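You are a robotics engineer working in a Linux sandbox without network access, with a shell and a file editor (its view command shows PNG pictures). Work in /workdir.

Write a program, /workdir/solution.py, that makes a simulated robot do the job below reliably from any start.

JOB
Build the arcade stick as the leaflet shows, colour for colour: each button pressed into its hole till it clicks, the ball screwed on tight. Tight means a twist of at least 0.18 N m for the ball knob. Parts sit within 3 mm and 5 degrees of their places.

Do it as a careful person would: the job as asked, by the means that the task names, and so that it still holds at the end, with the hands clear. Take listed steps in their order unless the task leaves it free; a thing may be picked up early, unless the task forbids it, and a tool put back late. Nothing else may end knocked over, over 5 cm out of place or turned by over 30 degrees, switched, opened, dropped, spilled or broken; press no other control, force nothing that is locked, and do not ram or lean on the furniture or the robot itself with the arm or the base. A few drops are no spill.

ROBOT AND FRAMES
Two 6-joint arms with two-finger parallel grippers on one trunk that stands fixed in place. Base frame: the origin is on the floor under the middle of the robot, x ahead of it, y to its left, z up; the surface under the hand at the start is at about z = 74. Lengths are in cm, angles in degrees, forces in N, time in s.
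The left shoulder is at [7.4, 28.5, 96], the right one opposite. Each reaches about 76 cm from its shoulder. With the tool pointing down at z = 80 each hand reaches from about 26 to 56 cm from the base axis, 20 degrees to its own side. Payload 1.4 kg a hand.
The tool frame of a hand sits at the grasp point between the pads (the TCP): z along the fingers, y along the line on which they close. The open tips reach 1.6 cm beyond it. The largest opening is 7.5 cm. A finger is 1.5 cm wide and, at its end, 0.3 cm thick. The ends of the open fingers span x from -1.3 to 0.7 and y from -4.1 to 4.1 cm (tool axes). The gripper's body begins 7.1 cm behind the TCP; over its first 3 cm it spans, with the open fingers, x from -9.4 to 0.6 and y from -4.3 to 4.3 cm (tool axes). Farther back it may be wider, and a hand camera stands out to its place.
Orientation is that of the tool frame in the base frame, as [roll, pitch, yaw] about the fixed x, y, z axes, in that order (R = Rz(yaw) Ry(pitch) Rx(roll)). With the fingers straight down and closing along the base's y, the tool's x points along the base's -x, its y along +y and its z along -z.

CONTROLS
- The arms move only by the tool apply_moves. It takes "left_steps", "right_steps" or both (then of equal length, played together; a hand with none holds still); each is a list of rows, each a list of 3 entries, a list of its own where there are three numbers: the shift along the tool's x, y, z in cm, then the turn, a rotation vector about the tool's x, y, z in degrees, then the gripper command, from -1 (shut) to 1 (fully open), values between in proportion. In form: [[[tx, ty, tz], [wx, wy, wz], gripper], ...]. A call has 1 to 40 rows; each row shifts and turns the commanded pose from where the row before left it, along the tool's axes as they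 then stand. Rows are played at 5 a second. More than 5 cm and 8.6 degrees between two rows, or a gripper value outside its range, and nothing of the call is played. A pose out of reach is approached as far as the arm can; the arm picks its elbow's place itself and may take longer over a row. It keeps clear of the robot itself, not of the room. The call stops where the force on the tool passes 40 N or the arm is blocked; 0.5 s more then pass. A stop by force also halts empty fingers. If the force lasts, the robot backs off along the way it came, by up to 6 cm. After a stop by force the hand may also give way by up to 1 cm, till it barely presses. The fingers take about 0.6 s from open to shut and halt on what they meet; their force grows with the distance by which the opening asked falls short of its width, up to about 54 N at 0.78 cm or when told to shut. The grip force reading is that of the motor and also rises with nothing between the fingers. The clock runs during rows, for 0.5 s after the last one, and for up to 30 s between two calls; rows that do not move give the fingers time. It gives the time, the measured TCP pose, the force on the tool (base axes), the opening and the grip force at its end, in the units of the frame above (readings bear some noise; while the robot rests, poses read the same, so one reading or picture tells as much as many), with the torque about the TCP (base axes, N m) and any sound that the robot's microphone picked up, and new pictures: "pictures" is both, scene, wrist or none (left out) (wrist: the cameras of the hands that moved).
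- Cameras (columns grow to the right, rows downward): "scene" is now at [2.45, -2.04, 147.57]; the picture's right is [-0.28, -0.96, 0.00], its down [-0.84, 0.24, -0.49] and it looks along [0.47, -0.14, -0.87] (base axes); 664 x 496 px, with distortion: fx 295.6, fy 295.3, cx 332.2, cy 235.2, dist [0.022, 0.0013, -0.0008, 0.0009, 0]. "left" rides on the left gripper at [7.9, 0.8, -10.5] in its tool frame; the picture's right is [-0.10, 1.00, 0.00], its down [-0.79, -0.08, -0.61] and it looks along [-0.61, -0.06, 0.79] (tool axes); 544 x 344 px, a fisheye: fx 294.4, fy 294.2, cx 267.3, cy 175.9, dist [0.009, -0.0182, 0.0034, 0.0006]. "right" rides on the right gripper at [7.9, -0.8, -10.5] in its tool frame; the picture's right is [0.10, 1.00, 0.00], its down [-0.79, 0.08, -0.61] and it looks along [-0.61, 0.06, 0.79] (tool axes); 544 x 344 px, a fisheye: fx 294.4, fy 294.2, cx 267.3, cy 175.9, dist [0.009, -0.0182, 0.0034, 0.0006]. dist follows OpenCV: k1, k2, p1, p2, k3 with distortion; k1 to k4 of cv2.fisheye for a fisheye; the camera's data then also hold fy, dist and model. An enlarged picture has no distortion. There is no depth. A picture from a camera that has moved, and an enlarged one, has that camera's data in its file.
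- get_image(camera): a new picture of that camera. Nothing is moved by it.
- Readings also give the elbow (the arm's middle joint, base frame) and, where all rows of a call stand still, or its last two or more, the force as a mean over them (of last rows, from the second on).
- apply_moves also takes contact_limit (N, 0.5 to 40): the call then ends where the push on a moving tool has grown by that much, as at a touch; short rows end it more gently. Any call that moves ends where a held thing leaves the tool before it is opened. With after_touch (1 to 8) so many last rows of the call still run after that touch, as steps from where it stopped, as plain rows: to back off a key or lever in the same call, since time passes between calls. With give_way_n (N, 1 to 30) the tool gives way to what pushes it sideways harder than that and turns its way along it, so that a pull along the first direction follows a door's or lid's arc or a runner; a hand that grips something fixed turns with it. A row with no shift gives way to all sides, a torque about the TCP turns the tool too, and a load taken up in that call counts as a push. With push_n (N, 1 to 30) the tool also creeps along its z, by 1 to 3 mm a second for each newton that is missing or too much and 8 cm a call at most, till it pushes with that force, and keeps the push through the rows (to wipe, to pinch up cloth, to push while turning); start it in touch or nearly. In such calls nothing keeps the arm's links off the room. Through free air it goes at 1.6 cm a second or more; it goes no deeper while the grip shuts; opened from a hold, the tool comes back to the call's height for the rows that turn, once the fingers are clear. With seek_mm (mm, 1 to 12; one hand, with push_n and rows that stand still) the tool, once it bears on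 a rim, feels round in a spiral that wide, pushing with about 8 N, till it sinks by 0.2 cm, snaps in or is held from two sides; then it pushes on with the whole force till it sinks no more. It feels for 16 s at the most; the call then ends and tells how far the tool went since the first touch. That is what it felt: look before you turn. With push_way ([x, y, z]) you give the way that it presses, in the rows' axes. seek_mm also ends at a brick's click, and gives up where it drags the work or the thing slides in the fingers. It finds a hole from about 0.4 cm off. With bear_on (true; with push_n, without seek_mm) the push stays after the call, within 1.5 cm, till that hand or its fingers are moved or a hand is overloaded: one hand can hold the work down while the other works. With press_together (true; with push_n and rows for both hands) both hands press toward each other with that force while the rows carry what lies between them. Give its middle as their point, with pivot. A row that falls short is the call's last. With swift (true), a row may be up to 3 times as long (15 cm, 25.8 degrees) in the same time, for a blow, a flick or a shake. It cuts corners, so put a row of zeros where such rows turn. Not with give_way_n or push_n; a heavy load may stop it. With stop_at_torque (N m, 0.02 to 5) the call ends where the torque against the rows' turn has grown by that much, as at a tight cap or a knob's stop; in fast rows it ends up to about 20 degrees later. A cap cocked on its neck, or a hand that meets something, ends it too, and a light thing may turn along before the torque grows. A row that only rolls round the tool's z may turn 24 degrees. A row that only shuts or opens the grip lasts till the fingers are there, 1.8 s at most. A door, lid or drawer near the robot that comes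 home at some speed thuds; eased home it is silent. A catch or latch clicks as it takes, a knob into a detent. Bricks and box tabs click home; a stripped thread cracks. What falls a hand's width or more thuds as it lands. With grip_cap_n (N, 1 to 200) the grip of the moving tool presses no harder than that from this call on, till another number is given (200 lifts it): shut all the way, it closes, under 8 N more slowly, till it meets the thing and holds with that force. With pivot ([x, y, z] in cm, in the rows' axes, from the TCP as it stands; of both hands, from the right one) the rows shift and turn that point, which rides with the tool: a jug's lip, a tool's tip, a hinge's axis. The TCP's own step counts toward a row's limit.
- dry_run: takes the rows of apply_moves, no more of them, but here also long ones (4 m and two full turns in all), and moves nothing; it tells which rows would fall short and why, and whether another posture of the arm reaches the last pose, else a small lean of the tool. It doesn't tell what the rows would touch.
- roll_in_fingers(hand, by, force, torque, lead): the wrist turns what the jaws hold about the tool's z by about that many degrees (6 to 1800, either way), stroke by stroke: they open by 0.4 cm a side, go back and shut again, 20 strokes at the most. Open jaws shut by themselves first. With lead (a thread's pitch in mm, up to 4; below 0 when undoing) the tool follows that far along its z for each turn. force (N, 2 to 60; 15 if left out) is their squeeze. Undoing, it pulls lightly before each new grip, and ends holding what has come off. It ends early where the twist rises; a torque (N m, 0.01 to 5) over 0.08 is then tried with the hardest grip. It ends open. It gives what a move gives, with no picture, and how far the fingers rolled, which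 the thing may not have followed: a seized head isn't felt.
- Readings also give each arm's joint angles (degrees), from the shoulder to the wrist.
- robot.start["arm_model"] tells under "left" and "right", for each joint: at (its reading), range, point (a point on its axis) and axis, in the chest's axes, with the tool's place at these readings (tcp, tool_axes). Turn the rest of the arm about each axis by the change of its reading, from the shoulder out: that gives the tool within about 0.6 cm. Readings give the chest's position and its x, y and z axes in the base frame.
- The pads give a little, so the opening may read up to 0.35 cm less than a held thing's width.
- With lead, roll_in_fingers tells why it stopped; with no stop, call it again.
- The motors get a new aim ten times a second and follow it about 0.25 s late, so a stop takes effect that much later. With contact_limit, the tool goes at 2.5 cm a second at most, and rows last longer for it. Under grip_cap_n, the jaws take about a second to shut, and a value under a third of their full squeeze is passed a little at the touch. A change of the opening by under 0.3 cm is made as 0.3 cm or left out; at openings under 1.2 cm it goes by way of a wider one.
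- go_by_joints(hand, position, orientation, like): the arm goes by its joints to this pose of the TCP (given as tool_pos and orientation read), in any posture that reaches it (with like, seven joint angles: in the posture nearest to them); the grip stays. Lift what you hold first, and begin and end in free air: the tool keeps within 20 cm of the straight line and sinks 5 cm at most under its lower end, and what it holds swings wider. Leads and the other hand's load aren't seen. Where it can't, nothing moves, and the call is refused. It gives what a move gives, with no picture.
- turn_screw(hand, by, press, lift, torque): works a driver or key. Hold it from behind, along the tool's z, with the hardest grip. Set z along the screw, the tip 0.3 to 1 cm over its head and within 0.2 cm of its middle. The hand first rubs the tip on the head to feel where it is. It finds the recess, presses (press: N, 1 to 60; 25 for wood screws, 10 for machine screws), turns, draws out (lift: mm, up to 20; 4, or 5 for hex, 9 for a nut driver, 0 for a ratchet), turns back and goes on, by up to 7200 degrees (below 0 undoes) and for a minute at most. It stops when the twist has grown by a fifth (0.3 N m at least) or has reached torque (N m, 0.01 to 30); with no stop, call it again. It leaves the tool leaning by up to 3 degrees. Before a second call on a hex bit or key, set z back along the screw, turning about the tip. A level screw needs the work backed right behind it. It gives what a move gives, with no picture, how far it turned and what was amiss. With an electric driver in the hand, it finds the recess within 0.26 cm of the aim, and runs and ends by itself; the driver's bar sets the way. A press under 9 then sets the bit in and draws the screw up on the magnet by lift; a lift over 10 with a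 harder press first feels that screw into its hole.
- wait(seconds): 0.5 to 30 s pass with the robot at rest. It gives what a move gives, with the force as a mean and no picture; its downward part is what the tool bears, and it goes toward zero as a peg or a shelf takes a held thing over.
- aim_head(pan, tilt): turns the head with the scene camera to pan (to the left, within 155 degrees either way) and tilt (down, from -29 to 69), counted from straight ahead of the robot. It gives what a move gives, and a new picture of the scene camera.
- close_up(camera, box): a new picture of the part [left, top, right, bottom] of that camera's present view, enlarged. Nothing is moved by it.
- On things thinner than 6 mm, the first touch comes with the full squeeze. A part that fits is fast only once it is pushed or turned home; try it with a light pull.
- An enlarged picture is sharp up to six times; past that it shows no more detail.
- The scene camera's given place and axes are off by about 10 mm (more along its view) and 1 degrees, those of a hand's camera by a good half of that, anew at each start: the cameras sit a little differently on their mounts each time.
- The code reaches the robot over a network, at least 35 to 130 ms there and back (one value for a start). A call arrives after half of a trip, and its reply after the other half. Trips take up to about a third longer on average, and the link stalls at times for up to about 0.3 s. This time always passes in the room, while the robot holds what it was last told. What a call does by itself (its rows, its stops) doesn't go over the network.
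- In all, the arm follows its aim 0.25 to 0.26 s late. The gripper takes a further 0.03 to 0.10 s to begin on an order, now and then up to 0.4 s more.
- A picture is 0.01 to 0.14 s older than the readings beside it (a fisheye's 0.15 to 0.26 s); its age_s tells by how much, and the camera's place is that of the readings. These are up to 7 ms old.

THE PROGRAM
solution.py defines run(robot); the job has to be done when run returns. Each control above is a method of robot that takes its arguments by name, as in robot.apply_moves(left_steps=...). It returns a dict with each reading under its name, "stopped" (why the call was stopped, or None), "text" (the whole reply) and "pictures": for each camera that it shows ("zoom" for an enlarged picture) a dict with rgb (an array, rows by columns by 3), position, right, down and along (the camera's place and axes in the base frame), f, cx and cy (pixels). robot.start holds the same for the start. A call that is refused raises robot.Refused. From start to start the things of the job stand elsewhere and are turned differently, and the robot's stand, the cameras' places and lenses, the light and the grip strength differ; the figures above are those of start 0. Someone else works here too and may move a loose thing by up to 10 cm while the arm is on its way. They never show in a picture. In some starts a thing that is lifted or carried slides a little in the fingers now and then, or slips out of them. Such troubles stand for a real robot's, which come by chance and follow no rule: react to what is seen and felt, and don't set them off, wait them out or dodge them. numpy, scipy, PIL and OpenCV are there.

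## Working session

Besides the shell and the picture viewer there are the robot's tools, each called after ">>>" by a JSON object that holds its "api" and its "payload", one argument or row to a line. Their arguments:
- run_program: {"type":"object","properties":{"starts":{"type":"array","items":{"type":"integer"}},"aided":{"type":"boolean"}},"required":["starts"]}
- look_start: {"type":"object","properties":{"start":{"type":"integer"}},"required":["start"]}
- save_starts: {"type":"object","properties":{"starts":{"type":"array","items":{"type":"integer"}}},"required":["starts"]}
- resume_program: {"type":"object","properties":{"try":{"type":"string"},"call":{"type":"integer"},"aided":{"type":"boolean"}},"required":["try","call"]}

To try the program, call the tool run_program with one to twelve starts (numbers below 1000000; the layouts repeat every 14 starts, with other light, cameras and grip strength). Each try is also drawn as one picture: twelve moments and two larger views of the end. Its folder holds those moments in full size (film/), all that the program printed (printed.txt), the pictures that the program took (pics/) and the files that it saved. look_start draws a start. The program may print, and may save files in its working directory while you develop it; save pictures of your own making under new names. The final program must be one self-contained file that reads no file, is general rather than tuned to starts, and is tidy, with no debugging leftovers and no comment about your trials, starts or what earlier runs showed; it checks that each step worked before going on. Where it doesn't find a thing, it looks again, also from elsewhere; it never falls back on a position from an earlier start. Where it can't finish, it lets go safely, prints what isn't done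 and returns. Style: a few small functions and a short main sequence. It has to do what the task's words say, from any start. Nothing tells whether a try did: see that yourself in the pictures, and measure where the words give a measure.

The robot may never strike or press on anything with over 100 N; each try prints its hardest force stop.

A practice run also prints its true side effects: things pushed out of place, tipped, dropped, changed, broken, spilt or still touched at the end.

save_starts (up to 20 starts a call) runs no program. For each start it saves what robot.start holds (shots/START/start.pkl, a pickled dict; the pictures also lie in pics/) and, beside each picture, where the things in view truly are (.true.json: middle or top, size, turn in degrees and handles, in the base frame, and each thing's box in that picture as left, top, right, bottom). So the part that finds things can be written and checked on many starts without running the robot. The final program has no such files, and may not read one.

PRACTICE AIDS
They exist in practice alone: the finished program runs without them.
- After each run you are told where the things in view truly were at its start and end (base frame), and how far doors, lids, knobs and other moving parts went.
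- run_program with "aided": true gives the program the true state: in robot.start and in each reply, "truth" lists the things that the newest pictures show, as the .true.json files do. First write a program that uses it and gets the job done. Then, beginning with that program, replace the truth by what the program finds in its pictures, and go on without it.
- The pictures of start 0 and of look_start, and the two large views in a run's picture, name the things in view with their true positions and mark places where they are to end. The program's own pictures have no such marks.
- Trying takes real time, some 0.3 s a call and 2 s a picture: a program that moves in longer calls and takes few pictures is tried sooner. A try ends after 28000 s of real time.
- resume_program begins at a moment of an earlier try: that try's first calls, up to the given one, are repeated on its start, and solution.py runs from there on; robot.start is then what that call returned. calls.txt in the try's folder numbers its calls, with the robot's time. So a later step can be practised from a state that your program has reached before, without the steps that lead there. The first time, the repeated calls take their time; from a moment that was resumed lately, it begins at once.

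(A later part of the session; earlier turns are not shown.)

```bash
cd /workdir/dev; cat m1_geom.py m2_view.py
```

```text
"""Builds the arcade stick that the leaflet shows.

All places are in the case's frame: the origin is the middle of its top panel,
x points to its back, y to its left, z up. Lengths are in cm, angles in degrees.
"""
import functools
import itertools

import cv2
import numpy as np
from scipy.optimize import least_squares
from scipy.spatial.transform import Rotation

UP = np.array([0.0, 0.0, 1.0])


class Trouble(Exception):
    """A step did not work out."""


# ---------------------------------------------------------------- geometry

def pose(p=(0, 0, 0), R=np.eye(3)):
    T = np.zeros(np.broadcast_shapes(np.shape(p)[:-1], np.shape(R)[:-2]) + (4, 4))
    T[..., :3, :3], T[..., :3, 3], T[..., 3, 3] = R, p, 1
    return T


def inv(T):
    return pose(-T[:3, :3].T @ T[:3, 3], T[:3, :3].T)


def apply(T, points):
    """The points, moved by a pose or by each of a list of poses."""
    return np.asarray(points, float) @ T[..., :3, :3].swapaxes(-1, -2) + (T[:3, 3] if T.ndim == 2 else T[:, None, :3, 3])


def turn(vector):
    return Rotation.from_rotvec(np.reshape(vector, (-1, 3)), degrees=True).as_matrix().reshape(np.shape(vector) + (3,))


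def to_pose(x):
    """The pose for a shift and a rotation vector."""
    return pose(x[:3], turn(x[3:]))


def to_vector(T):
    return np.r_[T[:3, 3], Rotation.from_matrix(T[:3, :3]).as_rotvec(degrees=True)]


def shifted(T, shift):
    return pose(shift) @ T


def unit(v):
    v = np.asarray(v, float)
    return v / (np.linalg.norm(v, axis=-1, keepdims=True) + 1e-12)


def level(heading):
    """The level unit vector with this heading."""
    return np.array([np.cos(np.radians(heading)), np.sin(np.radians(heading)), 0.0])


def heading_of(v):
    return np.degrees(np.arctan2(v[1], v[0]))


def angle(a, b):
    return np.degrees(np.arccos(np.clip(unit(a) @ unit(b), -1, 1)))


def tool_pose(point, heading, lean, depth=0.0):
    """Fingers closing level and leaning toward the heading, the point `depth` beyond the TCP."""
    R = turn(UP * heading) @ turn([0, -lean, 0]) @ np.diag([-1.0, 1.0, -1.0])
    return pose(point - depth * R[:, 2], R)


def soft(r):
    """Residuals reshaped so that far-off ones count for little."""
    return np.sign(r) * np.sqrt(np.log1p(r * r))


# ---------------------------------------------------------------- pictures

def camera_pose(picture):
    axes = np.array([picture[k] for k in ("right", "down", "along")]).T
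    return pose(picture["position"], Rotation.from_matrix(axes).as_matrix())


class View:
    """An enlarged picture. `T` is the camera's place in the case's frame."""

    def __init__(self, picture):
        self.rgb = picture["rgb"].astype(np.float32)
        self.f, self.centre = picture["f"], np.array([picture["cx"], picture["cy"]])
        self.size = np.array(self.rgb.shape[1::-1])
        self.T = camera_pose(picture)
        self.jaws = None  # the tool's pose and opening, if it holds something

    def flatten(self, local):
        return local[..., :2] / np.maximum(local[..., 2:], 0.5) * self.f + self.centre

    def pixel(self, points, T=None):
        return self.flatten(apply(inv(self.T if T is None else T), points))

    def rays(self, uv):
        uv = np.asarray(uv, float)
        return np.concatenate([(uv - self.centre) / self.f, np.ones(uv.shape[:-1] + (1,))], -1)

    def on_plane(self, uv, z):
        d = self.rays(uv) @ self.T[:3, :3].T
        return self.T[:3, 3] + d * (z - self.T[2, 3]) / np.minimum(d[..., 2:], -1e-6)

    def inside(self, uv, margin=2):
        return ((uv > margin) & (uv < self.size - 1 - margin)).all(-1)

    def shows(self, points):
        """Which of these points lie neither in the case nor against a finger."""
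        shown = (points[:, 2] > -0.15) | (abs(points[:, :2]) > CASE_HALF).any(1)
        if self.jaws:
            x, y, z = apply(inv(self.jaws[0]), points).T
            shown &= (abs(y) < self.jaws[1] / 2 - 0.1) | (x > 0.9) | (z > 1.9)
        return shown


def sample(image, uv):
    """The image's values at these pixels."""
    flat = uv.reshape(-1, 2).astype(np.float32)
    grid = np.resize(flat, (len(flat) // 1000 + 1, 1000, 2))
    values = cv2.remap(image, grid, None, cv2.INTER_LINEAR, borderMode=cv2.BORDER_REPLICATE)
    return values.reshape((-1,) + image.shape[2:])[:len(flat)].reshape(uv.shape[:-1] + image.shape[2:])


def blur(image, sigma):
    return cv2.GaussianBlur(image, (0, 0), sigma)


def enlarge(robot, camera, lens, local, half_angle):
    """A close-up about a point given in the camera's axes."""
    height, width = lens["rgb"].shape[:2]
    spread = np.arctan2(np.hypot(*local[:2]), local[2])
    radius = spread if lens["model"] == "fisheye" else np.tan(spread)
    middle = unit(local[:2]) * radius * lens["f"] + [lens["cx"], lens["cy"]]
    half = np.radians(half_angle) * lens["f"] * np.array([1, 1 if lens["model"] == "fisheye" else 0.75])
    half = np.minimum(half, [width / 2, height / 2])
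    middle = np.clip(middle, half, [width, height] - half)
    box = [int(v) for v in np.r_[middle - half, middle + half]]
    return View(robot.close_up(camera=camera, box=box)["pictures"]["zoom"])


# ---------------------------------------------------------------- the case

HOLES = np.array([(1.6, 0.8, 0), (2.8, -2.85, 0), (2.8, -6.5, 0), (2.0, -10.15, 0),
                  (-2.3, 1.4, 0), (-1.1, -2.25, 0), (-1.1, -5.9, 0), (-1.9, -9.55, 0)])
STICK = np.array([0.0, 7.8, 0.0])
CASE_HALF = np.array([9.0, 13.5])
STRIPES = ((-5.42, (255, 150, 90)), (-5.96, (255, 235, 90)), (-6.5, (100, 215, 205)))
HOLE_RING, STICK_RING = 1.75, 3.17
TABLE_Z, BOARD_Z = -6.0, -5.1


def panel_colours(points, filled=0):
    """What the top panel looks like at these points, and which of them lie on it, off the filled holes."""
    x, y = points[..., 0], points[..., 1]
    colours = np.empty(x.shape + (3,), np.float32)
    colours[:] = (85, 90, 120)
    for middle, colour in STRIPES:
        colours[abs(x - middle) < 0.18] = colour
    colours[abs(y) > 12.3] = (130, 95, 75)
    holes = np.array([np.hypot(x - a, y - b) for a, b, _ in HOLES])
    hole, stick = holes.min(0), np.hypot(x - STICK[0], y - STICK[1])
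    colours[hole < 1.5], colours[stick < 1.1] = 10, 60
    colours[(abs(hole - HOLE_RING) < 0.06) | (abs(stick - STICK_RING) < 0.06)] = 235
    return colours, (abs(x) < CASE_HALF[0]) & (abs(y) < CASE_HALF[1]) & (holes[:filled] > 2.4).all(0)


def panel_marks():
    """Points on the white rings (kind 0) and the yellow stripe (kind 1), with their normals."""
    marks = []
    for middle, radius, count in [(h, HOLE_RING, 48) for h in HOLES] + [(STICK, STICK_RING, 80)]:
        for a in np.arange(count) * 360 / count:
            marks.append((middle + radius * level(a), level(a), 0))
    marks += [((STRIPES[1][0], y, 0), level(0), 1) for y in np.arange(-12, 12, 0.2)]
    return tuple(np.array(column) for column in zip(*marks))


MARKS = panel_marks()


def swing_to_panel(view, span, filled=0):
    """Turns the view's camera, by up to `span`, to where the panel's colours match best."""
    grid = np.stack(np.meshgrid(np.arange(0, view.size[0], 2.0), np.arange(0, view.size[1], 2.0)), -1)
    colours, mask = panel_colours(view.on_plane(grid, 0), filled)
    sigma = view.f * np.radians(0.6)
    cover = blur(mask.astype(np.float32), sigma / 2)
    colours = blur(colours * mask[..., None], sigma / 2) / np.maximum(cover, 1e-3)[..., None]
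    chosen = np.random.default_rng(0).permutation(np.flatnonzero(cover > 0.8))[:1000]
    if len(chosen) < 50:
        return
    rays, colours = view.rays(grid).reshape(-1, 3)[chosen], colours.reshape(-1, 3)[chosen]
    steps = np.arange(-span, span + 0.1, 0.75)
    turns = turn(list(itertools.product(steps, steps, (-5, -2.5, 0, 2.5, 5) if span > 6 else (0,))))
    uv = view.flatten(rays @ turns.transpose(0, 2, 1))
    seen = view.inside(uv).astype(np.float32)[..., None]
    count = seen.sum(1, keepdims=True) + 1
    a, b = ((c - (c * seen).sum(1, keepdims=True) / count) * seen
            for c in (sample(blur(view.rgb, sigma), uv), colours))
    match = (a * b).sum((1, 2)) / np.sqrt((a * a).sum((1, 2)) * (b * b).sum((1, 2)) + 1)
    view.T = view.T @ pose(R=turns[np.argmax(match * np.sqrt(count.ravel()))].T)


def mark_maps(view):
    """How white and how yellow each pixel is."""
    red, green, blue = np.moveaxis(view.rgb, 2, 0)
    return blur(np.dstack([view.rgb.min(2), np.minimum(red, green) - blue]), 0.8)


def slide_to_panel(view, span):
    """Shifts the view's camera, by up to `span`, to where most marks lie on bright lines."""
    maps = mark_maps(view)
    lines = np.dstack([cv2.morphologyEx(maps[..., k], cv2.MORPH_TOPHAT, np.ones((size, size)))
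                       for k, size in enumerate((7, 25))])
    lines = blur(np.clip(lines - 8, 0, 25), 1.5)
    points, _, kinds = (column[::3] for column in MARKS)
    shifts = np.array(list(itertools.product(np.arange(-span, span + 0.01, 0.12), repeat=3)))
    uv = view.pixel(points - shifts[:, None])
    score = (sample(lines, uv)[:, np.arange(len(kinds)), kinds] * view.inside(uv)).sum(1)
    view.T = shifted(view.T, shifts[score.argmax()])


def find_marks(view, maps, T, reach):
    """Looks across each mark, `reach` pixels either way, for its bright line."""
    points, normals, kinds = MARKS
    each = np.arange(len(points))
    uv = view.pixel(points, T)
    across = unit((view.pixel(points + 0.02 * np.cross(normals, UP), T) - uv)[:, ::-1] * [1, -1])
    scale = abs(((view.pixel(points + 0.02 * normals, T) - uv) * across).sum(1)) / 0.02
    side = (np.maximum(scale * np.where(kinds, 0.27, 0.13), 2.0)[:, None] * across)[:, None]
    steps = np.linspace(-1, 1, 29)
    line = uv[:, None] + reach * steps[:, None] * across[:, None]
    middle, left, right = (sample(maps, line + s)[each, :, kinds] for s in (0, -side, side))
    ridge = middle - np.maximum(left, right)
    best = (ridge * (1 - 0.4 * steps ** 2)).argmax(1)
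    found = line[each, best]
    profile = sample(maps, found[:, None] + 1.15 * steps[:, None] * side)[each, :, kinds]
    floor = 0.65 * profile[:, [0, -1]].max(1) + 0.35 * profile.max(1)
    weight = np.maximum(profile - floor[:, None], 0) + 1e-6
    found = found + 1.15 * (weight @ steps / weight.sum(1))[:, None] * side[:, 0]
    good = (ridge[each, best] > 12) & (best % 28 > 0) & view.inside(uv, 4) & (apply(inv(T), points)[:, 2] > 1.5)
    return points[good], found[good], across[good]


def fit_panel(view, doubt=(1.0, 3.0), reaches=(14, 9, 5, 3, 2.5)):
    """Moves the view's camera till the panel's marks fit; tells how many of them do."""
    maps, x = mark_maps(view), np.zeros(6)
    for reach in reaches:
        points, found, across = find_marks(view, maps, view.T @ to_pose(x), reach)
        if len(points) < 20:
            return 0

        def misses(x):
            return ((view.pixel(points, view.T @ to_pose(x)) - found) * across).sum(1)

        x = least_squares(lambda x: np.r_[soft(misses(x) / (0.08 * reach + 0.1)), x / np.repeat(doubt, 3)],
                          x, max_nfev=12).x
    fitting = int((abs(misses(x)) < 0.7).sum())
    view.T = view.T @ to_pose(x)
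    return fitting
```

```bash
cd /workdir/dev; cat m3_arm.py
```

```text
# ---------------------------------------------------------------- arms

JOINT_AXES = np.array([(0, 0, 1), (0, 1, 0), (0, 1, 0), (0, 1, 0), (1, 0, 0), (0, 0, -1.0)])
JOINT_POINTS = np.array([(0, 0, 0), (2, 0, 0), (2, 0, 26.4), (26.5, 0, 32.4), (26.5, 0, 25), (26.5, 0, 25.0)])
JOINT_ZERO = np.array([0, 0, 90, 90, 0, 0.0])
JOINT_LOW = np.array([-120, -60, 36, -84, -80, -114.0])
JOINT_HIGH = np.array([120, 112, 168, 84, 80, 114.0])
FLANGE = pose((22.1, 0, 8.37), np.diag([-1.0, 1.0, -1.0]))
UPPER_ARM, FOREARM, ELBOW_BEND = 26.4, np.hypot(24.5, 6), np.arctan2(6, 24.5)
BACKLASH = np.array([0.15, 0, 0, 0, 0.09, 0.04])
STIFFNESS = np.array([80, 80, 80, 10, 10, 10.0])
MODEL_DOUBT = np.r_[1, 1, 1, 5, 3, 4, [2.5] * 3, [0.7] * 3, [0.4] * 3, [0.5] * 3]
TRUNK_FRONT, TRUNK_TOP = 18.5, 87.0  # in the base frame, with a margin
OPEN = 7.5


def forward(q):
    """The tool's pose, from the shoulder, for these joint angles."""
    R = turn(JOINT_AXES * (q - JOINT_ZERO)[..., None])
    joints = pose(JOINT_POINTS - (R @ JOINT_POINTS[..., None])[..., 0], R)
    return functools.reduce(np.matmul, np.moveaxis(joints, -3, 0)) @ FLANGE


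def backward(T, least_elbow=20.0):
    """The joint angles for poses of the tool; the arm is stretched where they lie too far."""
    def dot(a, b):
        return (a * b).sum(-1)

    x, y, z, p = np.moveaxis(T[..., :3, :], -1, 0)
    wrist = p - 4.4 * x - 16.63 * z
    out = unit(wrist * [1, 1, 0])
    normal = np.cross(UP, out)
    down = unit(z - dot(z, normal)[..., None] * normal)
    r, h = dot(wrist - 7.4 * down, out) - 2, (wrist - 7.4 * down) @ UP
    cosine = (r * r + h * h - UPPER_ARM ** 2 - FOREARM ** 2) / (2 * UPPER_ARM * FOREARM)
    bend = np.arccos(np.clip(cosine, -1, np.cos(np.radians(least_elbow) - ELBOW_BEND)))
    shoulder = np.arctan2(r, h) - np.arctan2(FOREARM * np.sin(bend), UPPER_ARM + FOREARM * np.cos(bend))
    elbow = bend + ELBOW_BEND
    pitch = np.pi - shoulder - elbow - np.arctan2(dot(down, out), down @ -UP)
    unrolled = np.cross(normal, down)
    return np.degrees(np.stack([np.arctan2(out[..., 1], out[..., 0]), shoulder, elbow, pitch,
                                np.arcsin(np.clip(dot(z, normal), -1, 1)),
                                np.arctan2(dot(unrolled, -y), dot(unrolled, x))], -1))


def wind_up(q, force, torque=(0, 0, 0)):
    """By how much the joints' aims must lead them to exert this force and torque at the TCP."""
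    T = forward(q)
    motions = [to_vector(inv(T) @ forward(q + 0.1 * step)) for step in np.eye(6)] / np.radians(0.1)
    load = np.r_[np.array(force) @ T[:3, :3] / 100, np.radians(np.array(torque) @ T[:3, :3])]
    return np.degrees(motions @ load / STIFFNESS)


def subdivided(path, pace):
    """A path of joint angles in steps that are short enough for a row."""
    dense = [path[0]]
    for q in path[1:]:
        step = to_vector(inv(forward(dense[-1])) @ forward(q))
        count = max(np.linalg.norm(step[:3]), np.linalg.norm(step[3:]) / 1.7, abs(q - dense[-1]).max() / 2.4) / pace
        dense += list(np.linspace(dense[-1], q, int(count) + 2)[1:])
    return dense


def leeway(q):
    """How far the joints are from their limits."""
    return np.minimum(q - JOINT_LOW, JOINT_HIGH - q).min(-1)


def hand_points(width):
    """Points on the hand, in the tool's frame: its camera, its body and its fingers."""
    points = [(x, y, z) for x, z in ((7.1, -11.1), (8.7, -9.9), (9.9, -11.4), (8.4, -12.7)) for y in (-1.8, 0, 1.8)]
    points += [(x, y, -7.1) for x in (-9.4, -6, -2.7, 0.6) for y in (-4.3, -1.5, 1.5, 4.3)]
    for z, far, thick in ((1.6, -0.6, 0.3), (0.5, -1.3, 0.45), (-1.2, -2.4, 0.7), (-3, -4, 1.5), (-5, -6, 2.2)):
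        points += [(x, side * (width / 2 + y), z) for x in (far, 0, 0.6) for y in (0, thick) for side in (-1, 1)]
    return np.array(points)


class Arm:
    """One arm, with a model of how its true pose differs from its readings."""

    def __init__(self, robot, side):
        self.robot, self.side = robot, side
        self.shoulder = pose((6, 30 if side == "left" else -30, 96))
        self.lens = robot.start["pictures"][side]
        self.q, self.sounds = np.zeros(6), ""
        self.read(robot.start)
        self.sent = self.q.copy()
        self.grip, self.swaying = 1.0, False
        self.hold = None  # the pose of what it holds, in the tool's frame
        self.stated_mount = inv(self.shoulder @ self.reading) @ camera_pose(self.lens)
        self.mount = self.stated_mount
        self.base, self.errors, self.sightings = np.eye(4), np.zeros(18), []
        self.offset = np.eye(4)  # what the latest picture showed to be amiss in the model

    def read(self, reply):
        self.reply = reply
        R = Rotation.from_euler("xyz", reply[self.side + "_orientation"], degrees=True).as_matrix()
        self.reading = inv(self.shoulder) @ pose(reply[self.side + "_tool_pos"], R)
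        motors = backward(self.reading)
        self.q = np.clip(self.q, motors - BACKLASH, motors + BACKLASH)
        self.width, self.borne = reply[self.side + "_gripper_width"], reply[self.side + "_force"][2]
        self.twist = reply[self.side + "_wrist_torque"][2]
        self.sounds += str(reply.get("heard", ""))

    def camera_at(self, q, errors):
        """Errors: joint offsets, the shoulder's place, the camera's place on the hand."""
        return self.base @ to_pose(errors[6:12]) @ forward(q + errors[:6]) @ self.stated_mount @ to_pose(errors[12:])

    @property
    def camera(self):
        return self.offset @ self.camera_at(self.q, self.errors)

    @property
    def tool(self):
        return self.tool_at(self.q)

    def tool_at(self, q):
        return self.offset @ self.camera_at(q, self.errors) @ inv(self.mount)

    def joints(self, T):
        """The joint readings that put the fingers at these poses."""
        before = inv(self.offset @ self.base @ to_pose(self.errors[6:12]))
        after = self.mount @ inv(self.stated_mount @ to_pose(self.errors[12:]))
        return backward(before @ T @ after, JOINT_LOW[2] + self.errors[2]) - self.errors[:6]

    def learn(self, view):
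        """Takes in where a view truly was and refits the model."""
        self.sightings.append((self.q, view.T))

        def misses(x):
            gaps = [to_vector(inv(T) @ self.camera_at(q, x * MODEL_DOUBT)) for q, T in self.sightings]
            return np.r_[np.ravel(np.array(gaps) / np.repeat([0.08, 0.15], 3)), x]

        self.errors = least_squares(misses, self.errors / MODEL_DOUBT, max_nfev=15).x * MODEL_DOUBT

    def look(self, point, half_angle):
        self.rest()
        view = enlarge(self.robot, self.side, self.lens, apply(inv(self.camera), point), half_angle)
        view.T = self.camera
        return view

    def play(self, path, pace=3.0, **options):
        """Sends the joints' aims through these angles."""
        path = subdivided([self.sent, *path], pace)
        for first in range(0, len(path) - 1, 40):
            aims = path[first:first + 41]
            steps = [to_vector(inv(forward(a)) @ forward(b)) for a, b in zip(aims, aims[1:])]
            rows = [[s[:3].tolist(), s[3:].tolist(), self.grip] for s in steps]
            for aim in aims:
                self.q = np.clip(self.q, aim - 1.0, aim + 1.0)
            self.read(self.robot.apply_moves(**{self.side + "_steps": rows}, **options))
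            self.sent, self.swaying = aims[-1], True
            if self.reply["stopped"] or "out of reach" in self.reply["text"]:
                self.sent = self.q.copy()
                raise Trouble(f"the {self.side} arm was stopped: {self.reply['stopped'] or 'out of reach'}")

    def move(self, *poses):
        """Moves the fingers through these poses in straight lines."""
        start, path = self.tool, []
        for T in poses:
            shift, spin = T[:3, 3] - start[:3, 3], to_vector(inv(start) @ T)[3:]
            count = int(max(np.linalg.norm(shift) / 2.5, np.linalg.norm(spin) / 4.5)) + 1
            path += [shifted(start, shift * k) @ pose(R=turn(spin * k)) for k in np.arange(1, count + 1) / count]
            start = T
        self.play(np.clip(self.joints(np.array(path)), JOINT_LOW, JOINT_HIGH))

    def raised(self, T):
        """The pose, lifted as far as the hand and its load need to pass over everything."""
        points = apply(T, hand_points(5.0))
        from_case = np.linalg.norm(np.maximum(abs(points[:, :2]) - CASE_HALF, 0), axis=1)
        x, _, z = apply(self.shoulder @ forward(self.joints(T)), hand_points(5.0)).T
        lifts = np.r_[0, np.clip(10 - from_case, 1, 7.5) - points[:, 2], TRUNK_TOP + 2 - z - 3 * np.maximum(x - TRUNK_FRONT - 1, 0)]
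        return shifted(T, UP * lifts.max())

    def travel(self, T):
        """Moves the fingers up, across and down to a pose."""
        first, last = self.joints(np.array([self.raised(self.tool), self.raised(T)]))
        across = np.linspace(first, last, int(abs(last - first).max() / 5) + 2)
        self.move(*[self.raised(self.tool_at(q)) for q in across], T)

    def nudge(self, *shifts):
        """Shifts the aim; each shift counts from where the aim is now."""
        self.play([backward(shifted(forward(self.sent), shift @ self.base[:3, :3])) for shift in shifts])

    def settle(self, T, tolerance):
        """Corrects, in free air, what the joints' friction has left of the way to a pose."""
        for _ in range(14):
            error = T[:3, 3] - self.tool[:3, 3]
            if (abs(error) < tolerance).all():
                break
            self.nudge(np.clip(0.8 * error, -0.3, 0.3))

    def rest(self):
        """Lets the arm come to rest if it has moved since it last did."""
        if self.swaying:
            self.play([self.sent] * 2)
        self.swaying = False

    @property
    def parking(self):
        """Joint angles that keep the arm out of the head's view."""
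        return backward(tool_pose(np.array([19.0, 14 if self.side == "left" else -14, 4]), 0, 0))

    def park(self):
        self.offset = np.eye(4)
        if abs(self.sent - self.parking).max() > 1:
            self.travel(self.tool_at(self.parking))

    def set_grip(self, width, **options):
        self.grip = float(np.clip(2 * width / OPEN - 1, -1, 1))
        self.play([self.sent], **options)
```

```bash
cd /workdir/dev; cat m4_shape.py m5_scene.py
```

```text
# ---------------------------------------------------------------- parts in pictures

class Shape:
    """A turned part. Its profile runs counter-clockwise, as (radius, height above its foot)."""

    def __init__(self, name, profile, lying=None):
        corners = np.array(profile, float)
        self.name, self.lying = name, lying
        self.radius, self.height = corners.max(0)
        fine = np.vstack([np.linspace(a, b, int(np.linalg.norm(b - a) / 0.12) + 2)[:-1]
                          for a, b in zip(corners, np.roll(corners, -1, 0))])
        along = unit(np.roll(fine, -1, 0) - fine)
        around = np.array([level(a) for a in range(0, 360, 4)])
        self.skin = fine[:, None, :1] * around + fine[:, None, 1:] * UP
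        self.normals = along[:, None, 1:] * around - along[:, None, :1] * UP
        before = np.roll(along, 1, 0)
        self.creases = ((before[:, 0] * along[:, 1] - before[:, 1] * along[:, 0] > 0.4) & (fine[:, 0] > 0.05))[:, None]
        self.tangents = np.cross(UP, around) + 0 * self.skin
        solid = cv2.fillPoly(np.zeros((500, 500), np.uint8), [np.int32(corners * 100 + 20)], 1)
        solid[:, :20] = solid[:, 20:21]
        self.solid = cv2.erode(solid, np.ones((3, 3)))

    def hidden(self, points, eye):
        path = points[:, None] + np.arange(0.04, 4, 0.06)[:, None] * unit(eye - points)[:, None]
        cells = np.clip(np.array([path[..., 2], np.hypot(path[..., 0], path[..., 1])]) * 100 + 20.5, 0, 499)
        return self.solid[tuple(cells.astype(int))].any(1)

    def outline(self, eye):
        """The points where the surface turns away from the eye or has a crease, and their normals."""
        facing = (self.normals * (eye - self.skin)).sum(2, keepdims=True)
        points, normals = [], []
        for axis in (0, 1):
            other = np.roll(facing, 1, axis)
            edge = (facing * other < 0)[..., 0] & (np.hypot(self.skin[..., 0], self.skin[..., 1]) > 0.05)
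            share = abs(facing) / (abs(facing) + abs(other) + 1e-9)
            points.append((self.skin + axis * share * (np.roll(self.skin, 1, 1) - self.skin))[edge])
            normals.append((self.normals + share * (np.roll(self.normals, 1, axis) - self.normals))[edge])
        crease = self.creases & (np.minimum(facing, np.roll(facing, 1, 0))[..., 0] > 0.12 * np.linalg.norm(eye))
        points.append(self.skin[crease])
        normals.append(np.cross(self.tangents[crease], eye - self.skin[crease]))
        points, normals = np.vstack(points), unit(np.vstack(normals))
        seen = ~self.hidden(points, eye)
        return points[seen], normals[seen]

    def face(self, eye):
        """Points spread over the side that the eye sees."""
        squarely = (self.normals * unit(eye - self.skin)).sum(2) > 0.25
        points = self.skin[squarely & (np.hypot(self.skin[..., 0], self.skin[..., 1]) > 0.4)]
        points = points[::len(points) // 150 + 1]
        return points[~self.hidden(points, eye)]

    def resting(self, spot, heading=None):
        """The pose with its middle over a spot of a surface: standing, or lying toward a heading."""
        if heading is None:
            return pose(spot)
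        tilt, height = self.lying
        R = turn(UP * heading) @ turn([0, tilt, 0])
        return pose(spot + UP * height - R[:, 2] * self.height / 2, R)

    def flipped(self, T):
        return T @ pose(UP * self.height, turn([180, 0, 0]))


BUTTON = Shape("button", [(0, 0), (1.26, 0), (1.457, 0.24), (1.457, 2.0), (1.65, 2.0), (1.65, 2.22), (1.518, 2.36),
                          (1.29, 2.36), (1.29, 2.2), (1.23, 2.2)]
               + [(1.23 * k, 3.0 - 0.32 * k * k) for k in np.linspace(1, 0, 7)], lying=(83.5, 1.6))
SLEEVE = Shape("sleeve", [(0.465, 0), (0.7, 0), (0.7, 2.6), (0.465, 2.6)], lying=(90, 0.7))
WASHER = Shape("washer", [(0.746, 0), (1.9, 0), (1.9, 0.22), (0.746, 0.22)])
BALL = Shape("ball", [(0, 0)] + [(1.75 * np.sin(a), 1.58 - 1.75 * np.cos(a)) for a in np.linspace(0.445, np.pi, 40)])


class Fingertips:
    """The outer edges of the fingers' ends, in the tool's frame."""
    height = 0.0

    def __init__(self, width):
        width += 0.21 * (width > 0.5)  # the pads stand proud of the fingers
        edge = np.array([(0.455 - 0.18 * z, z) for z in np.arange(0, 1.41, 0.05)]
                        + [(0.19, 1.45), (0.176, 1.5), (0.148, 1.56), (0.12, 1.605), (0.08, 1.63)])
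        self.points = np.vstack([np.insert(edge * [side, 1] + [side * width / 2, 0], 0, 0.55, 1) for side in (-1, 1)])
        self.along = np.vstack([np.insert(np.gradient(edge, axis=0) * [side, 1], 0, 0, 1) for side in (-1, 1)])

    def outline(self, eye):
        return self.points, unit(np.cross(self.along, eye - self.points))


HUES = {"red": (-25, 11), "orange": (11, 33), "yellow": (33, 70), "green": (85, 165), "blue": (200, 250)}


def tinted(rgb, colour):
    """Which of these pixels have the colour."""
    hsv = cv2.cvtColor(np.float32(rgb).reshape(1, -1, 3), cv2.COLOR_RGB2HSV).reshape(rgb.shape)
    hue, strength, light = np.moveaxis(hsv, -1, 0)
    if colour == "white":
        return (strength < 0.3) & (light > 40)
    low, high = HUES[colour]
    return ((hue - low) % 360 < high - low) & (strength > 0.36) & (light > 22)


def colour_share(view, shape, T, colour):
    """How much of a part at pose T has the colour, leaving out what glare has bleached."""
    points = apply(T, shape.face(apply(inv(T), view.T[:3, 3])))
    uv = view.pixel(points[view.shows(points)])
    if len(uv) == 0:
        return 0.0
    rgb = sample(view.rgb, uv)
    right = tinted(rgb, colour) & view.inside(uv)
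    return right.mean() / max((right | (rgb.min(1) < 140)).mean(), 0.08)


def trace(view, shape, T):
    """The outline of a part at pose T: its points, their pixels and the way across it there."""
    camera = inv(T) @ view.T
    points, normals = shape.outline(camera[:3, 3])
    shown = view.shows(apply(T, points))
    points, normals = points[shown], normals[shown]
    return points, view.pixel(points, camera), unit((normals @ camera[:3, :3])[:, :2])


def edge_field(rgb, sigma):
    """The direction of the picture's edges, as the cosine and sine of twice their angle."""
    dy, dx = np.gradient(blur(rgb, max(1.0, sigma / 3)), axis=(0, 1))
    xx, yy, xy = (dx * dx).sum(2), (dy * dy).sum(2), (dx * dy).sum(2)
    return blur(np.dstack([xx - yy, 2 * xy]) / (xx + yy + 12)[..., None], sigma)


def search(view, shape, poses, span, depths=(0,), colour=None):
    """Slides each pose across the line of sight, by up to `span`; gives the likeliest ones first."""
    sight = poses[0][:3, 3] - view.T[:3, 3]
    side = unit(np.cross(sight, view.T[:3, 1]))
    steps = np.arange(-span, span + 0.01, 0.1)
    shifts = np.array(list(itertools.product(steps, steps, depths))) @ [side, unit(np.cross(sight, side)), unit(sight)]
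    field = edge_field(view.rgb, 0.05 * view.f / np.linalg.norm(sight))
    tint = np.float32(tinted(view.rgb, colour)) if colour else None
    found = []
    for T in poses:
        points, _, across = (a[::2] for a in trace(view, shape, T))
        doubled = np.c_[across[:, 0] ** 2 - across[:, 1] ** 2, 2 * across[:, 0] * across[:, 1]]
        uv = view.pixel(apply(T, points) + shifts[:, None])
        score = ((sample(field, uv) * doubled).sum(2) * view.inside(uv)).mean(1)
        if colour:
            face = apply(T, shape.face(apply(inv(T), view.T[:3, 3]))[::4])
            score += 0.3 * sample(tint, view.pixel(face + shifts[:, None])).mean(1)
        found.append((score.max(), shifted(T, shifts[score.argmax()])))
    return [T for _, T in sorted(found, key=lambda pair: -pair[0])]


def find_edges(image, uv, across, reach):
    """Looks `reach` pixels to either side of each pixel for the strongest step of colour."""
    steps = np.arange(-reach - 1.5, reach + 1.6, 0.5)
    line = sample(image, uv[:, None] + steps[:, None] * across[:, None])
    slope, steps = np.linalg.norm(line[:, 4:] - line[:, :-4], axis=2), steps[2:-2]
    peak = (slope[:, 1:-1] >= slope[:, 2:]) & (slope[:, 1:-1] >= slope[:, :-2])
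    best = (peak * slope[:, 1:-1] * (1 - 0.6 * (steps[1:-1] / (reach + 0.1)) ** 2)).argmax(1) + 1
    low, top, high = (slope[np.arange(len(uv)), best + k] for k in (-1, 0, 1))
    offset = steps[best] + 0.25 * np.clip((high - low) / (2 * top - low - high + 1e-6), -1, 1)
    return uv + offset[:, None] * across, peak.any(1) & (top > 7)


def fit_part(view, shape, T, doubt):
    """Moves a part's pose till its outline fits; also tells what share of the outline does."""
    image, middle = blur(view.rgb, 0.8), pose(UP * shape.height / 2)
    per_cm = view.f / np.linalg.norm(T[:3, 3] - view.T[:3, 3])
    x, doubt = np.zeros(6), np.array(doubt, float)

    def moved(x):
        return pose(x[:3] * doubt[:3]) @ T @ middle @ pose(R=turn(T[:3, :3].T @ (x[3:] * doubt[3:]))) @ inv(middle)

    for reach in np.maximum(per_cm * np.array([0.12, 0.09, 0.06, 0.04]), 2).round():
        points, uv, across = trace(view, shape, moved(x))
        found, good = find_edges(image, uv, across, reach)
        good &= view.inside(uv)

        def misses(x):
            return ((view.pixel(apply(moved(x), points)) - found) * across).sum(1)[good]

        x = least_squares(lambda x: np.r_[soft(misses(x) / (0.15 * reach + 0.1)), x], x, max_nfev=10).x
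    return moved(x), (abs(misses(x)) < 0.8).sum() / len(points)


def see(view, shape, colour, poses, span, depths=(0,), doubt=(0.4, 0.4, 0.4, 2, 2, 2)):
    """The pose of a part that is within `span` of one of these poses, or None."""
    fits = [fit_part(view, shape, T, doubt) for T in search(view, shape, poses, span, depths, colour)[:4]]
    T, share = max(fits, key=lambda fit: fit[1])
    return T if share > 0.5 and colour_share(view, shape, T, colour) > 0.35 else None


# ---------------------------------------------------------------- the head's camera

BUTTON_COLOURS = ("red", "yellow", "green", "white")
BOARD_MIDDLE, BOARD_HALF = np.array([-0.8, 0.0]), np.array([16.0, 27.5])


class Part:
    def __init__(self, shape, colour, T):
        self.shape, self.colour, self.T = shape, colour, T

    def __str__(self):
        return f"{self.colour} {self.shape.name}"

    @property
    def middle(self):
        return apply(self.T, UP * self.shape.height / 2)

    @property
    def likenesses(self):
        """The poses that look the same: sleeve and washer have no top or bottom."""
        return [self.T, self.shape.flipped(self.T)] if self.shape in (SLEEVE, WASHER) else [self.T]


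def floor_z(point):
    """The height of what lies under a point: the case, the board or the table."""
    if (abs(point[:2]) < CASE_HALF).all():
        return 0.0
    return BOARD_Z if (abs(point[:2] - BOARD_MIDDLE) < BOARD_HALF + 0.5).all() else TABLE_Z


def grounded(view, uv, height):
    """Where the thing at this pixel is, if it is that high above what it rests on."""
    for z in (0.0, BOARD_Z, TABLE_Z):
        point = view.on_plane(uv, z + height)
        if floor_z(point) >= z:
            return point


def grid(xs, ys, step):
    return np.stack(np.meshgrid(np.arange(*xs, step), np.arange(*ys, step), 0.0, indexing="ij"), -1)[:, :, 0]


def best_match(image, templates):
    """The score, the index and the corner of the template (with its mask) that matches best."""
    found = []
    for index, (template, mask) in enumerate(templates):
        match = np.nan_to_num(cv2.matchTemplate(image, template, cv2.TM_CCOEFF_NORMED, mask=np.uint8(mask)), posinf=0)
        found.append((match.max(), index, np.unravel_index(match.argmax(), match.shape)))
    return max(found)


class Head:
    """The scene camera. It is used while the arms are parked."""

    def __init__(self, robot):
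        self.robot, self.to_case = robot, None
        self.aims = itertools.cycle(((0, 50), (-20, 45), (20, 45), (0, 60)))
        self.turn()

    def turn(self):
        pan, tilt = next(self.aims)
        self.lens = self.robot.aim_head(pan=pan, tilt=tilt)["pictures"]["scene"]

    def find_case(self, filled):
        """Finds the case where it last was or, failing that, anywhere; gives a close view of it."""
        for attempt in range(self.to_case is None, 6):
            if attempt > 1:
                self.turn()
            if attempt:
                self.to_case = inv(self.guess_case(filled))
            view = self.look(np.zeros(3), 11)
            if attempt:
                swing_to_panel(view, 2.25, filled)
            if fit_panel(view, (3, 3)) > 400 - 22 * filled:
                self.to_case = view.T @ inv(camera_pose(self.lens))
                return view
        raise Trouble("the case was not found")

    def guess_case(self, filled):
        """About where the case is, in the base frame."""
        view = View(self.robot.get_image(camera="scene")["pictures"]["scene"])
        table, window = grid((25, 100), (-55, 55), 0.3) + UP * (74 - TABLE_Z), grid((-15, 15), (-15, 15), 0.3)
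        turns = turn(np.outer(np.arange(-45, 46, 3), UP))
        panels = [panel_colours(window @ R, filled) for R in turns]
        _, index, corner = best_match(sample(view.rgb, view.pixel(table)), [(blur(c, 0.8), m) for c, m in panels])
        return pose(table[corner] - window[0, 0], turns[index])

    def look(self, point, half_angle):
        T = self.to_case @ camera_pose(self.lens)
        view = enlarge(self.robot, "scene", self.lens, apply(inv(T), point), half_angle)
        view.T = T
        return view

    def read_leaflet(self):
        """The buttons' colours, hole by hole, from the drawing that shows the stick from above."""
        window, scales = grid((-4.5, 4.5), (-6, 6), 0.07), np.arange(0.3, 0.41, 0.015)
        drawings = []
        for scale in scales:
            points = window / scale
            disc = np.linalg.norm(points[..., None, :] - HOLES, axis=-1).min(-1) < 1.5
            paper = (abs(points[..., :2]) > CASE_HALF + [0.4, 0]).any(-1)
            drawings.append((np.float32(disc | paper), (abs(points[..., :2]) < CASE_HALF + [2, 0.8]).all(-1)))
        sheet = np.array([(0.3, 0, 0.92), (0, 1, 0), (0, 0, 0)]) * [[1.1], [1], [1]]
        for half_angle in (12, 18, 28):
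            middle = np.array([24.5, -13.0, -2.5])
            view = self.look(middle, half_angle)
            flat = sample(view.rgb, view.pixel(middle + grid((-half_angle, half_angle), (-1.5 * half_angle, 1.5 * half_angle), 0.07) @ sheet))
            score, index, corner = best_match(flat.max(2), drawings)
            spots = np.int32(corner + (HOLES * scales[index] - window[0, 0])[:, :2] / 0.07)
            shares = np.array([[tinted(flat[r - 3:r + 4, c - 3:c + 4], colour).mean() for colour in BUTTON_COLOURS]
                               for r, c in spots])
            if score > 0.6 and (shares.max(1) > 0.7).all():
                return [BUTTON_COLOURS[k] for k in shares.argmax(1)]
        raise Trouble("the leaflet could not be read")


def survey(eye):
    """The colour and rough place of every blob on the table that could be a part."""
    view, step = eye.look(np.array([-18.0, 0, TABLE_Z]), 34), 0.15
    uv = view.pixel(grid((-48, 16), (-52, 52), step) + UP * (TABLE_Z + 2))
    rgb, blobs = blur(sample(view.rgb, uv), 0.7), []
    around = cv2.medianBlur(np.uint8(rgb.mean(2)), 81)
    for colour in BUTTON_COLOURS + ("blue", "orange"):
        mask = tinted(rgb, colour) & view.inside(uv)
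        if colour in ("white", "orange"):
            mask &= (rgb.min(2) if colour == "white" else rgb.max(2)) > np.minimum(1.3 * around, 240)
        disc = cv2.getStructuringElement(cv2.MORPH_ELLIPSE, (9, 9) if colour == "white" else (4, 4))
        mask = np.float32(cv2.morphologyEx(np.uint8(mask), cv2.MORPH_OPEN, disc))
        density = blur(mask, 1.0 / step)
        peaks = (density > (0.1 if colour == "blue" else 0.22)) & (density == cv2.dilate(density, np.ones((25, 25))))
        peaks &= blur(mask, 2.5 / step) < 0.5
        blobs += [(colour, grounded(view, pixel, 1.8)) for pixel in uv[peaks]]
    return blobs


def inspect(eye, shape, colour, point):
    """The loose part near this point, seen from close up, or None."""
    view, spot = eye.look(point, 9), np.r_[point[:2], floor_z(point)]
    poses = [shape.resting(spot)] + [shape.resting(spot, a) for a in range(0, 360, 15) if shape.lying]
    T = see(view, shape, colour, poses, 1.2, doubt=(0.2, 0.2, 0.2, 0.2, 0.2, 8))
    if T is None:
        return None
    middle = Part(shape, colour, T).middle
    height = shape.height / 2 + 0.8 * (shape is WASHER) if abs(T[2, 2]) > 0.9 else shape.lying[1]
    return Part(shape, colour, shifted(T, grounded(view, view.pixel(middle), height) - middle))
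```

```bash
cd /workdir/dev; cat m6_plan.py
```

```text
# ---------------------------------------------------------------- planning

# Per part: the height at which it is held, and how far beyond the TCP that is.
HOLDS = {BUTTON: (2.1, 0.9), SLEEVE: (1.4, 1.2), WASHER: (0.1, 1.15), BALL: (1.58, 0.6)}
# Per part, the height of its foot: where it meets its seat, where it is let go and where it ends.
LEVELS = {BUTTON: (0.0, -0.8, -2.0), SLEEVE: (3.5, 1.2, -0.1), WASHER: (3.5, 1.2, 0.0), BALL: (3.5, 3.2, 2.5)}
PICK_ROOM, SEAT_ROOM = 1.7, 0.6  # by how much the fingers open wider than a part
LEANS = np.arange(-180, 180, 4)
SPINS = pose(R=turn(np.outer(np.arange(-180, 180, 7.5), UP)))
SIGHT_LINE = np.linspace((7.9, 0, -10.5), (2.6, 0, -3.3), 5)
FIXTURES = [(*STICK[:2], 0.5, 3.5), (-6.8, 18, 0.8, BOARD_Z + 0.9), (-6.8, -18, 0.8, BOARD_Z + 0.9)]
STOPOVERS = ([(-6.3, y) for y in (-10, -5, 0, 5, 10)] + [(-13.3, y) for y in range(-24, 25, 6)]
             + [(x, y) for x in (-20, -26, -32) for y in range(-24, 25, 6)])


def clearance(points, posts):
    """How far these points are from table, board, case, leaflet and posts (x, y, radius, top)."""
    def box(middle, half, top):
        gaps = np.concatenate([abs(points[..., :2] - middle) - half, points[..., 2:] - top], -1)
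        return np.linalg.norm(np.maximum(gaps, 0), axis=-1) + np.minimum(gaps.max(-1), 0)

    x, y, z = np.moveaxis(points, -1, 0)
    gaps = [z - TABLE_Z, 20 - x, box(0, CASE_HALF, 0), box(BOARD_MIDDLE, BOARD_HALF, BOARD_Z)]
    return np.min(gaps + [np.maximum(np.hypot(x - a, y - b) - radius, z - top) for a, b, radius, top in posts], 0)


def awkwardness(arm, tools, width, posts):
    """How poor each of these poses of the tool is for this arm; infinite where it can't be used."""
    q = arm.joints(tools)
    slack = np.minimum(leeway(q), leeway(arm.joints(shifted(tools, 4 * UP))) + 1)
    usable = (slack > 1.5) & (tools[..., 2, 2] < 0.1)
    tools, q = tools[usable], q[usable]
    x, _, z = np.moveaxis(apply(arm.shoulder @ forward(q), hand_points(width)), -1, 0)
    gap = np.minimum(clearance(apply(tools, np.vstack([hand_points(width), SIGHT_LINE])), posts).min(-1),
                     np.maximum(x - TRUNK_FRONT, z - TRUNK_TOP).min(-1))
    costs = np.full(slack.shape, np.inf)
    costs[usable] = (np.where(gap > 0.05, 0.4 / np.maximum(gap, 0.05), np.inf) + 5 / slack[usable]
                     + (q[:, 4] / 70) ** 2 + (q[:, 5] / 110) ** 2 + 1 + tools[:, 2, 2])
    return costs


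def best_spin(arm, T, hold, width, posts):
    """The pose T of a turned part, spun about its axis as suits the hand that has it in this hold."""
    costs = awkwardness(arm, T @ SPINS @ inv(hold), width, posts)
    if np.isinf(costs.min()):
        raise Trouble(f"the {arm.side} hand has no room there")
    return T @ SPINS[costs.argmin()]


def free_spots(posts):
    """Where a part may be put down for a new grip, the roomiest first."""
    spots = [np.array([x, y, floor_z(np.array([x, y]))]) for x, y in STOPOVERS]
    room = [min(np.hypot(spot[0] - x, spot[1] - y) - radius for x, y, radius, _ in posts) for spot in spots]
    return [spots[k] for k in np.argsort(room)[::-1] if room[k] > (2.2 if spots[k][2] == 0 else 3.5)]


def first_leg(arms, part, seat, stops, posts):
    """The easiest way of a part to its seat, with new grips at these stops where they help.

    Gives its cost and, for its first leg, the arm, the part's pose in the tool's frame,
    its pose at the start and that at the stop, which is None for the seat.
    """
    shape, starts = part.shape, part.likenesses
    height, depth = HOLDS[shape]
    holds = [inv(tool_pose(UP * height, 0, lean, depth)) for lean in LEANS]
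    grasps = SPINS @ np.linalg.inv(holds)[:, None]
    places = [shifted(pose(seat), UP * LEVELS[shape][1]), *stops, *starts]
    rooms = [SEAT_ROOM] + [PICK_ROOM] * (len(places) - 1)
    costs = np.array([[awkwardness(arm, T @ grasps, 2 * shape.radius + room, posts).min(1)
                       for T, room in zip(places, rooms)] for arm in arms])
    costs[:, 0] += np.where(abs(LEANS) < 68, (np.maximum(abs(LEANS) - 40, 0) / 10) ** 2, np.inf)  # a flat view of the seat
    legs = 4 + costs[:, :, None] + costs[:, None, :-len(starts)]  # by arm, from, to, lean
    to_go = np.r_[0, np.full(len(stops), np.inf)]
    for _ in range(3):
        to_go = np.minimum(to_go, (legs.min((0, 3))[:-len(starts)] + to_go).min(1))
    totals = legs[:, -len(starts):] + to_go[:, None]
    arm, start, stop, lean = np.unravel_index(totals.argmin(), totals.shape)
    return totals.min(), arms[arm], holds[lean], starts[start], places[stop] if stop else None


def plan(arms, parts, seat, posts):
    """The first leg for the part that is easiest to bring; stops are weighed only where needed."""
    shape, spots = parts[0].shape, free_spots(posts)
    standing = [shape.resting(spot) for spot in spots if shape is not WASHER]
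    lying = [shape.resting(spot, a) for spot in spots[:8] for a in range(0, 360, 45) if shape.lying and spot[2] < 0]
    for stops, enough in (([], 13), (standing, 26), (standing + lying, np.inf)):
        ways = [first_leg(arms, part, seat, stops, apart_from(part, posts)) + (part,) for part in parts]
        cost, *leg = min(ways, key=lambda way: way[0])
        if cost < enough:
            return leg
    raise Trouble(f"no hand can bring the {parts[0]} to its place")


def apart_from(part, posts):
    return [post for post in posts if np.linalg.norm(post[:2] - part.middle[:2]) > 1.4]
```

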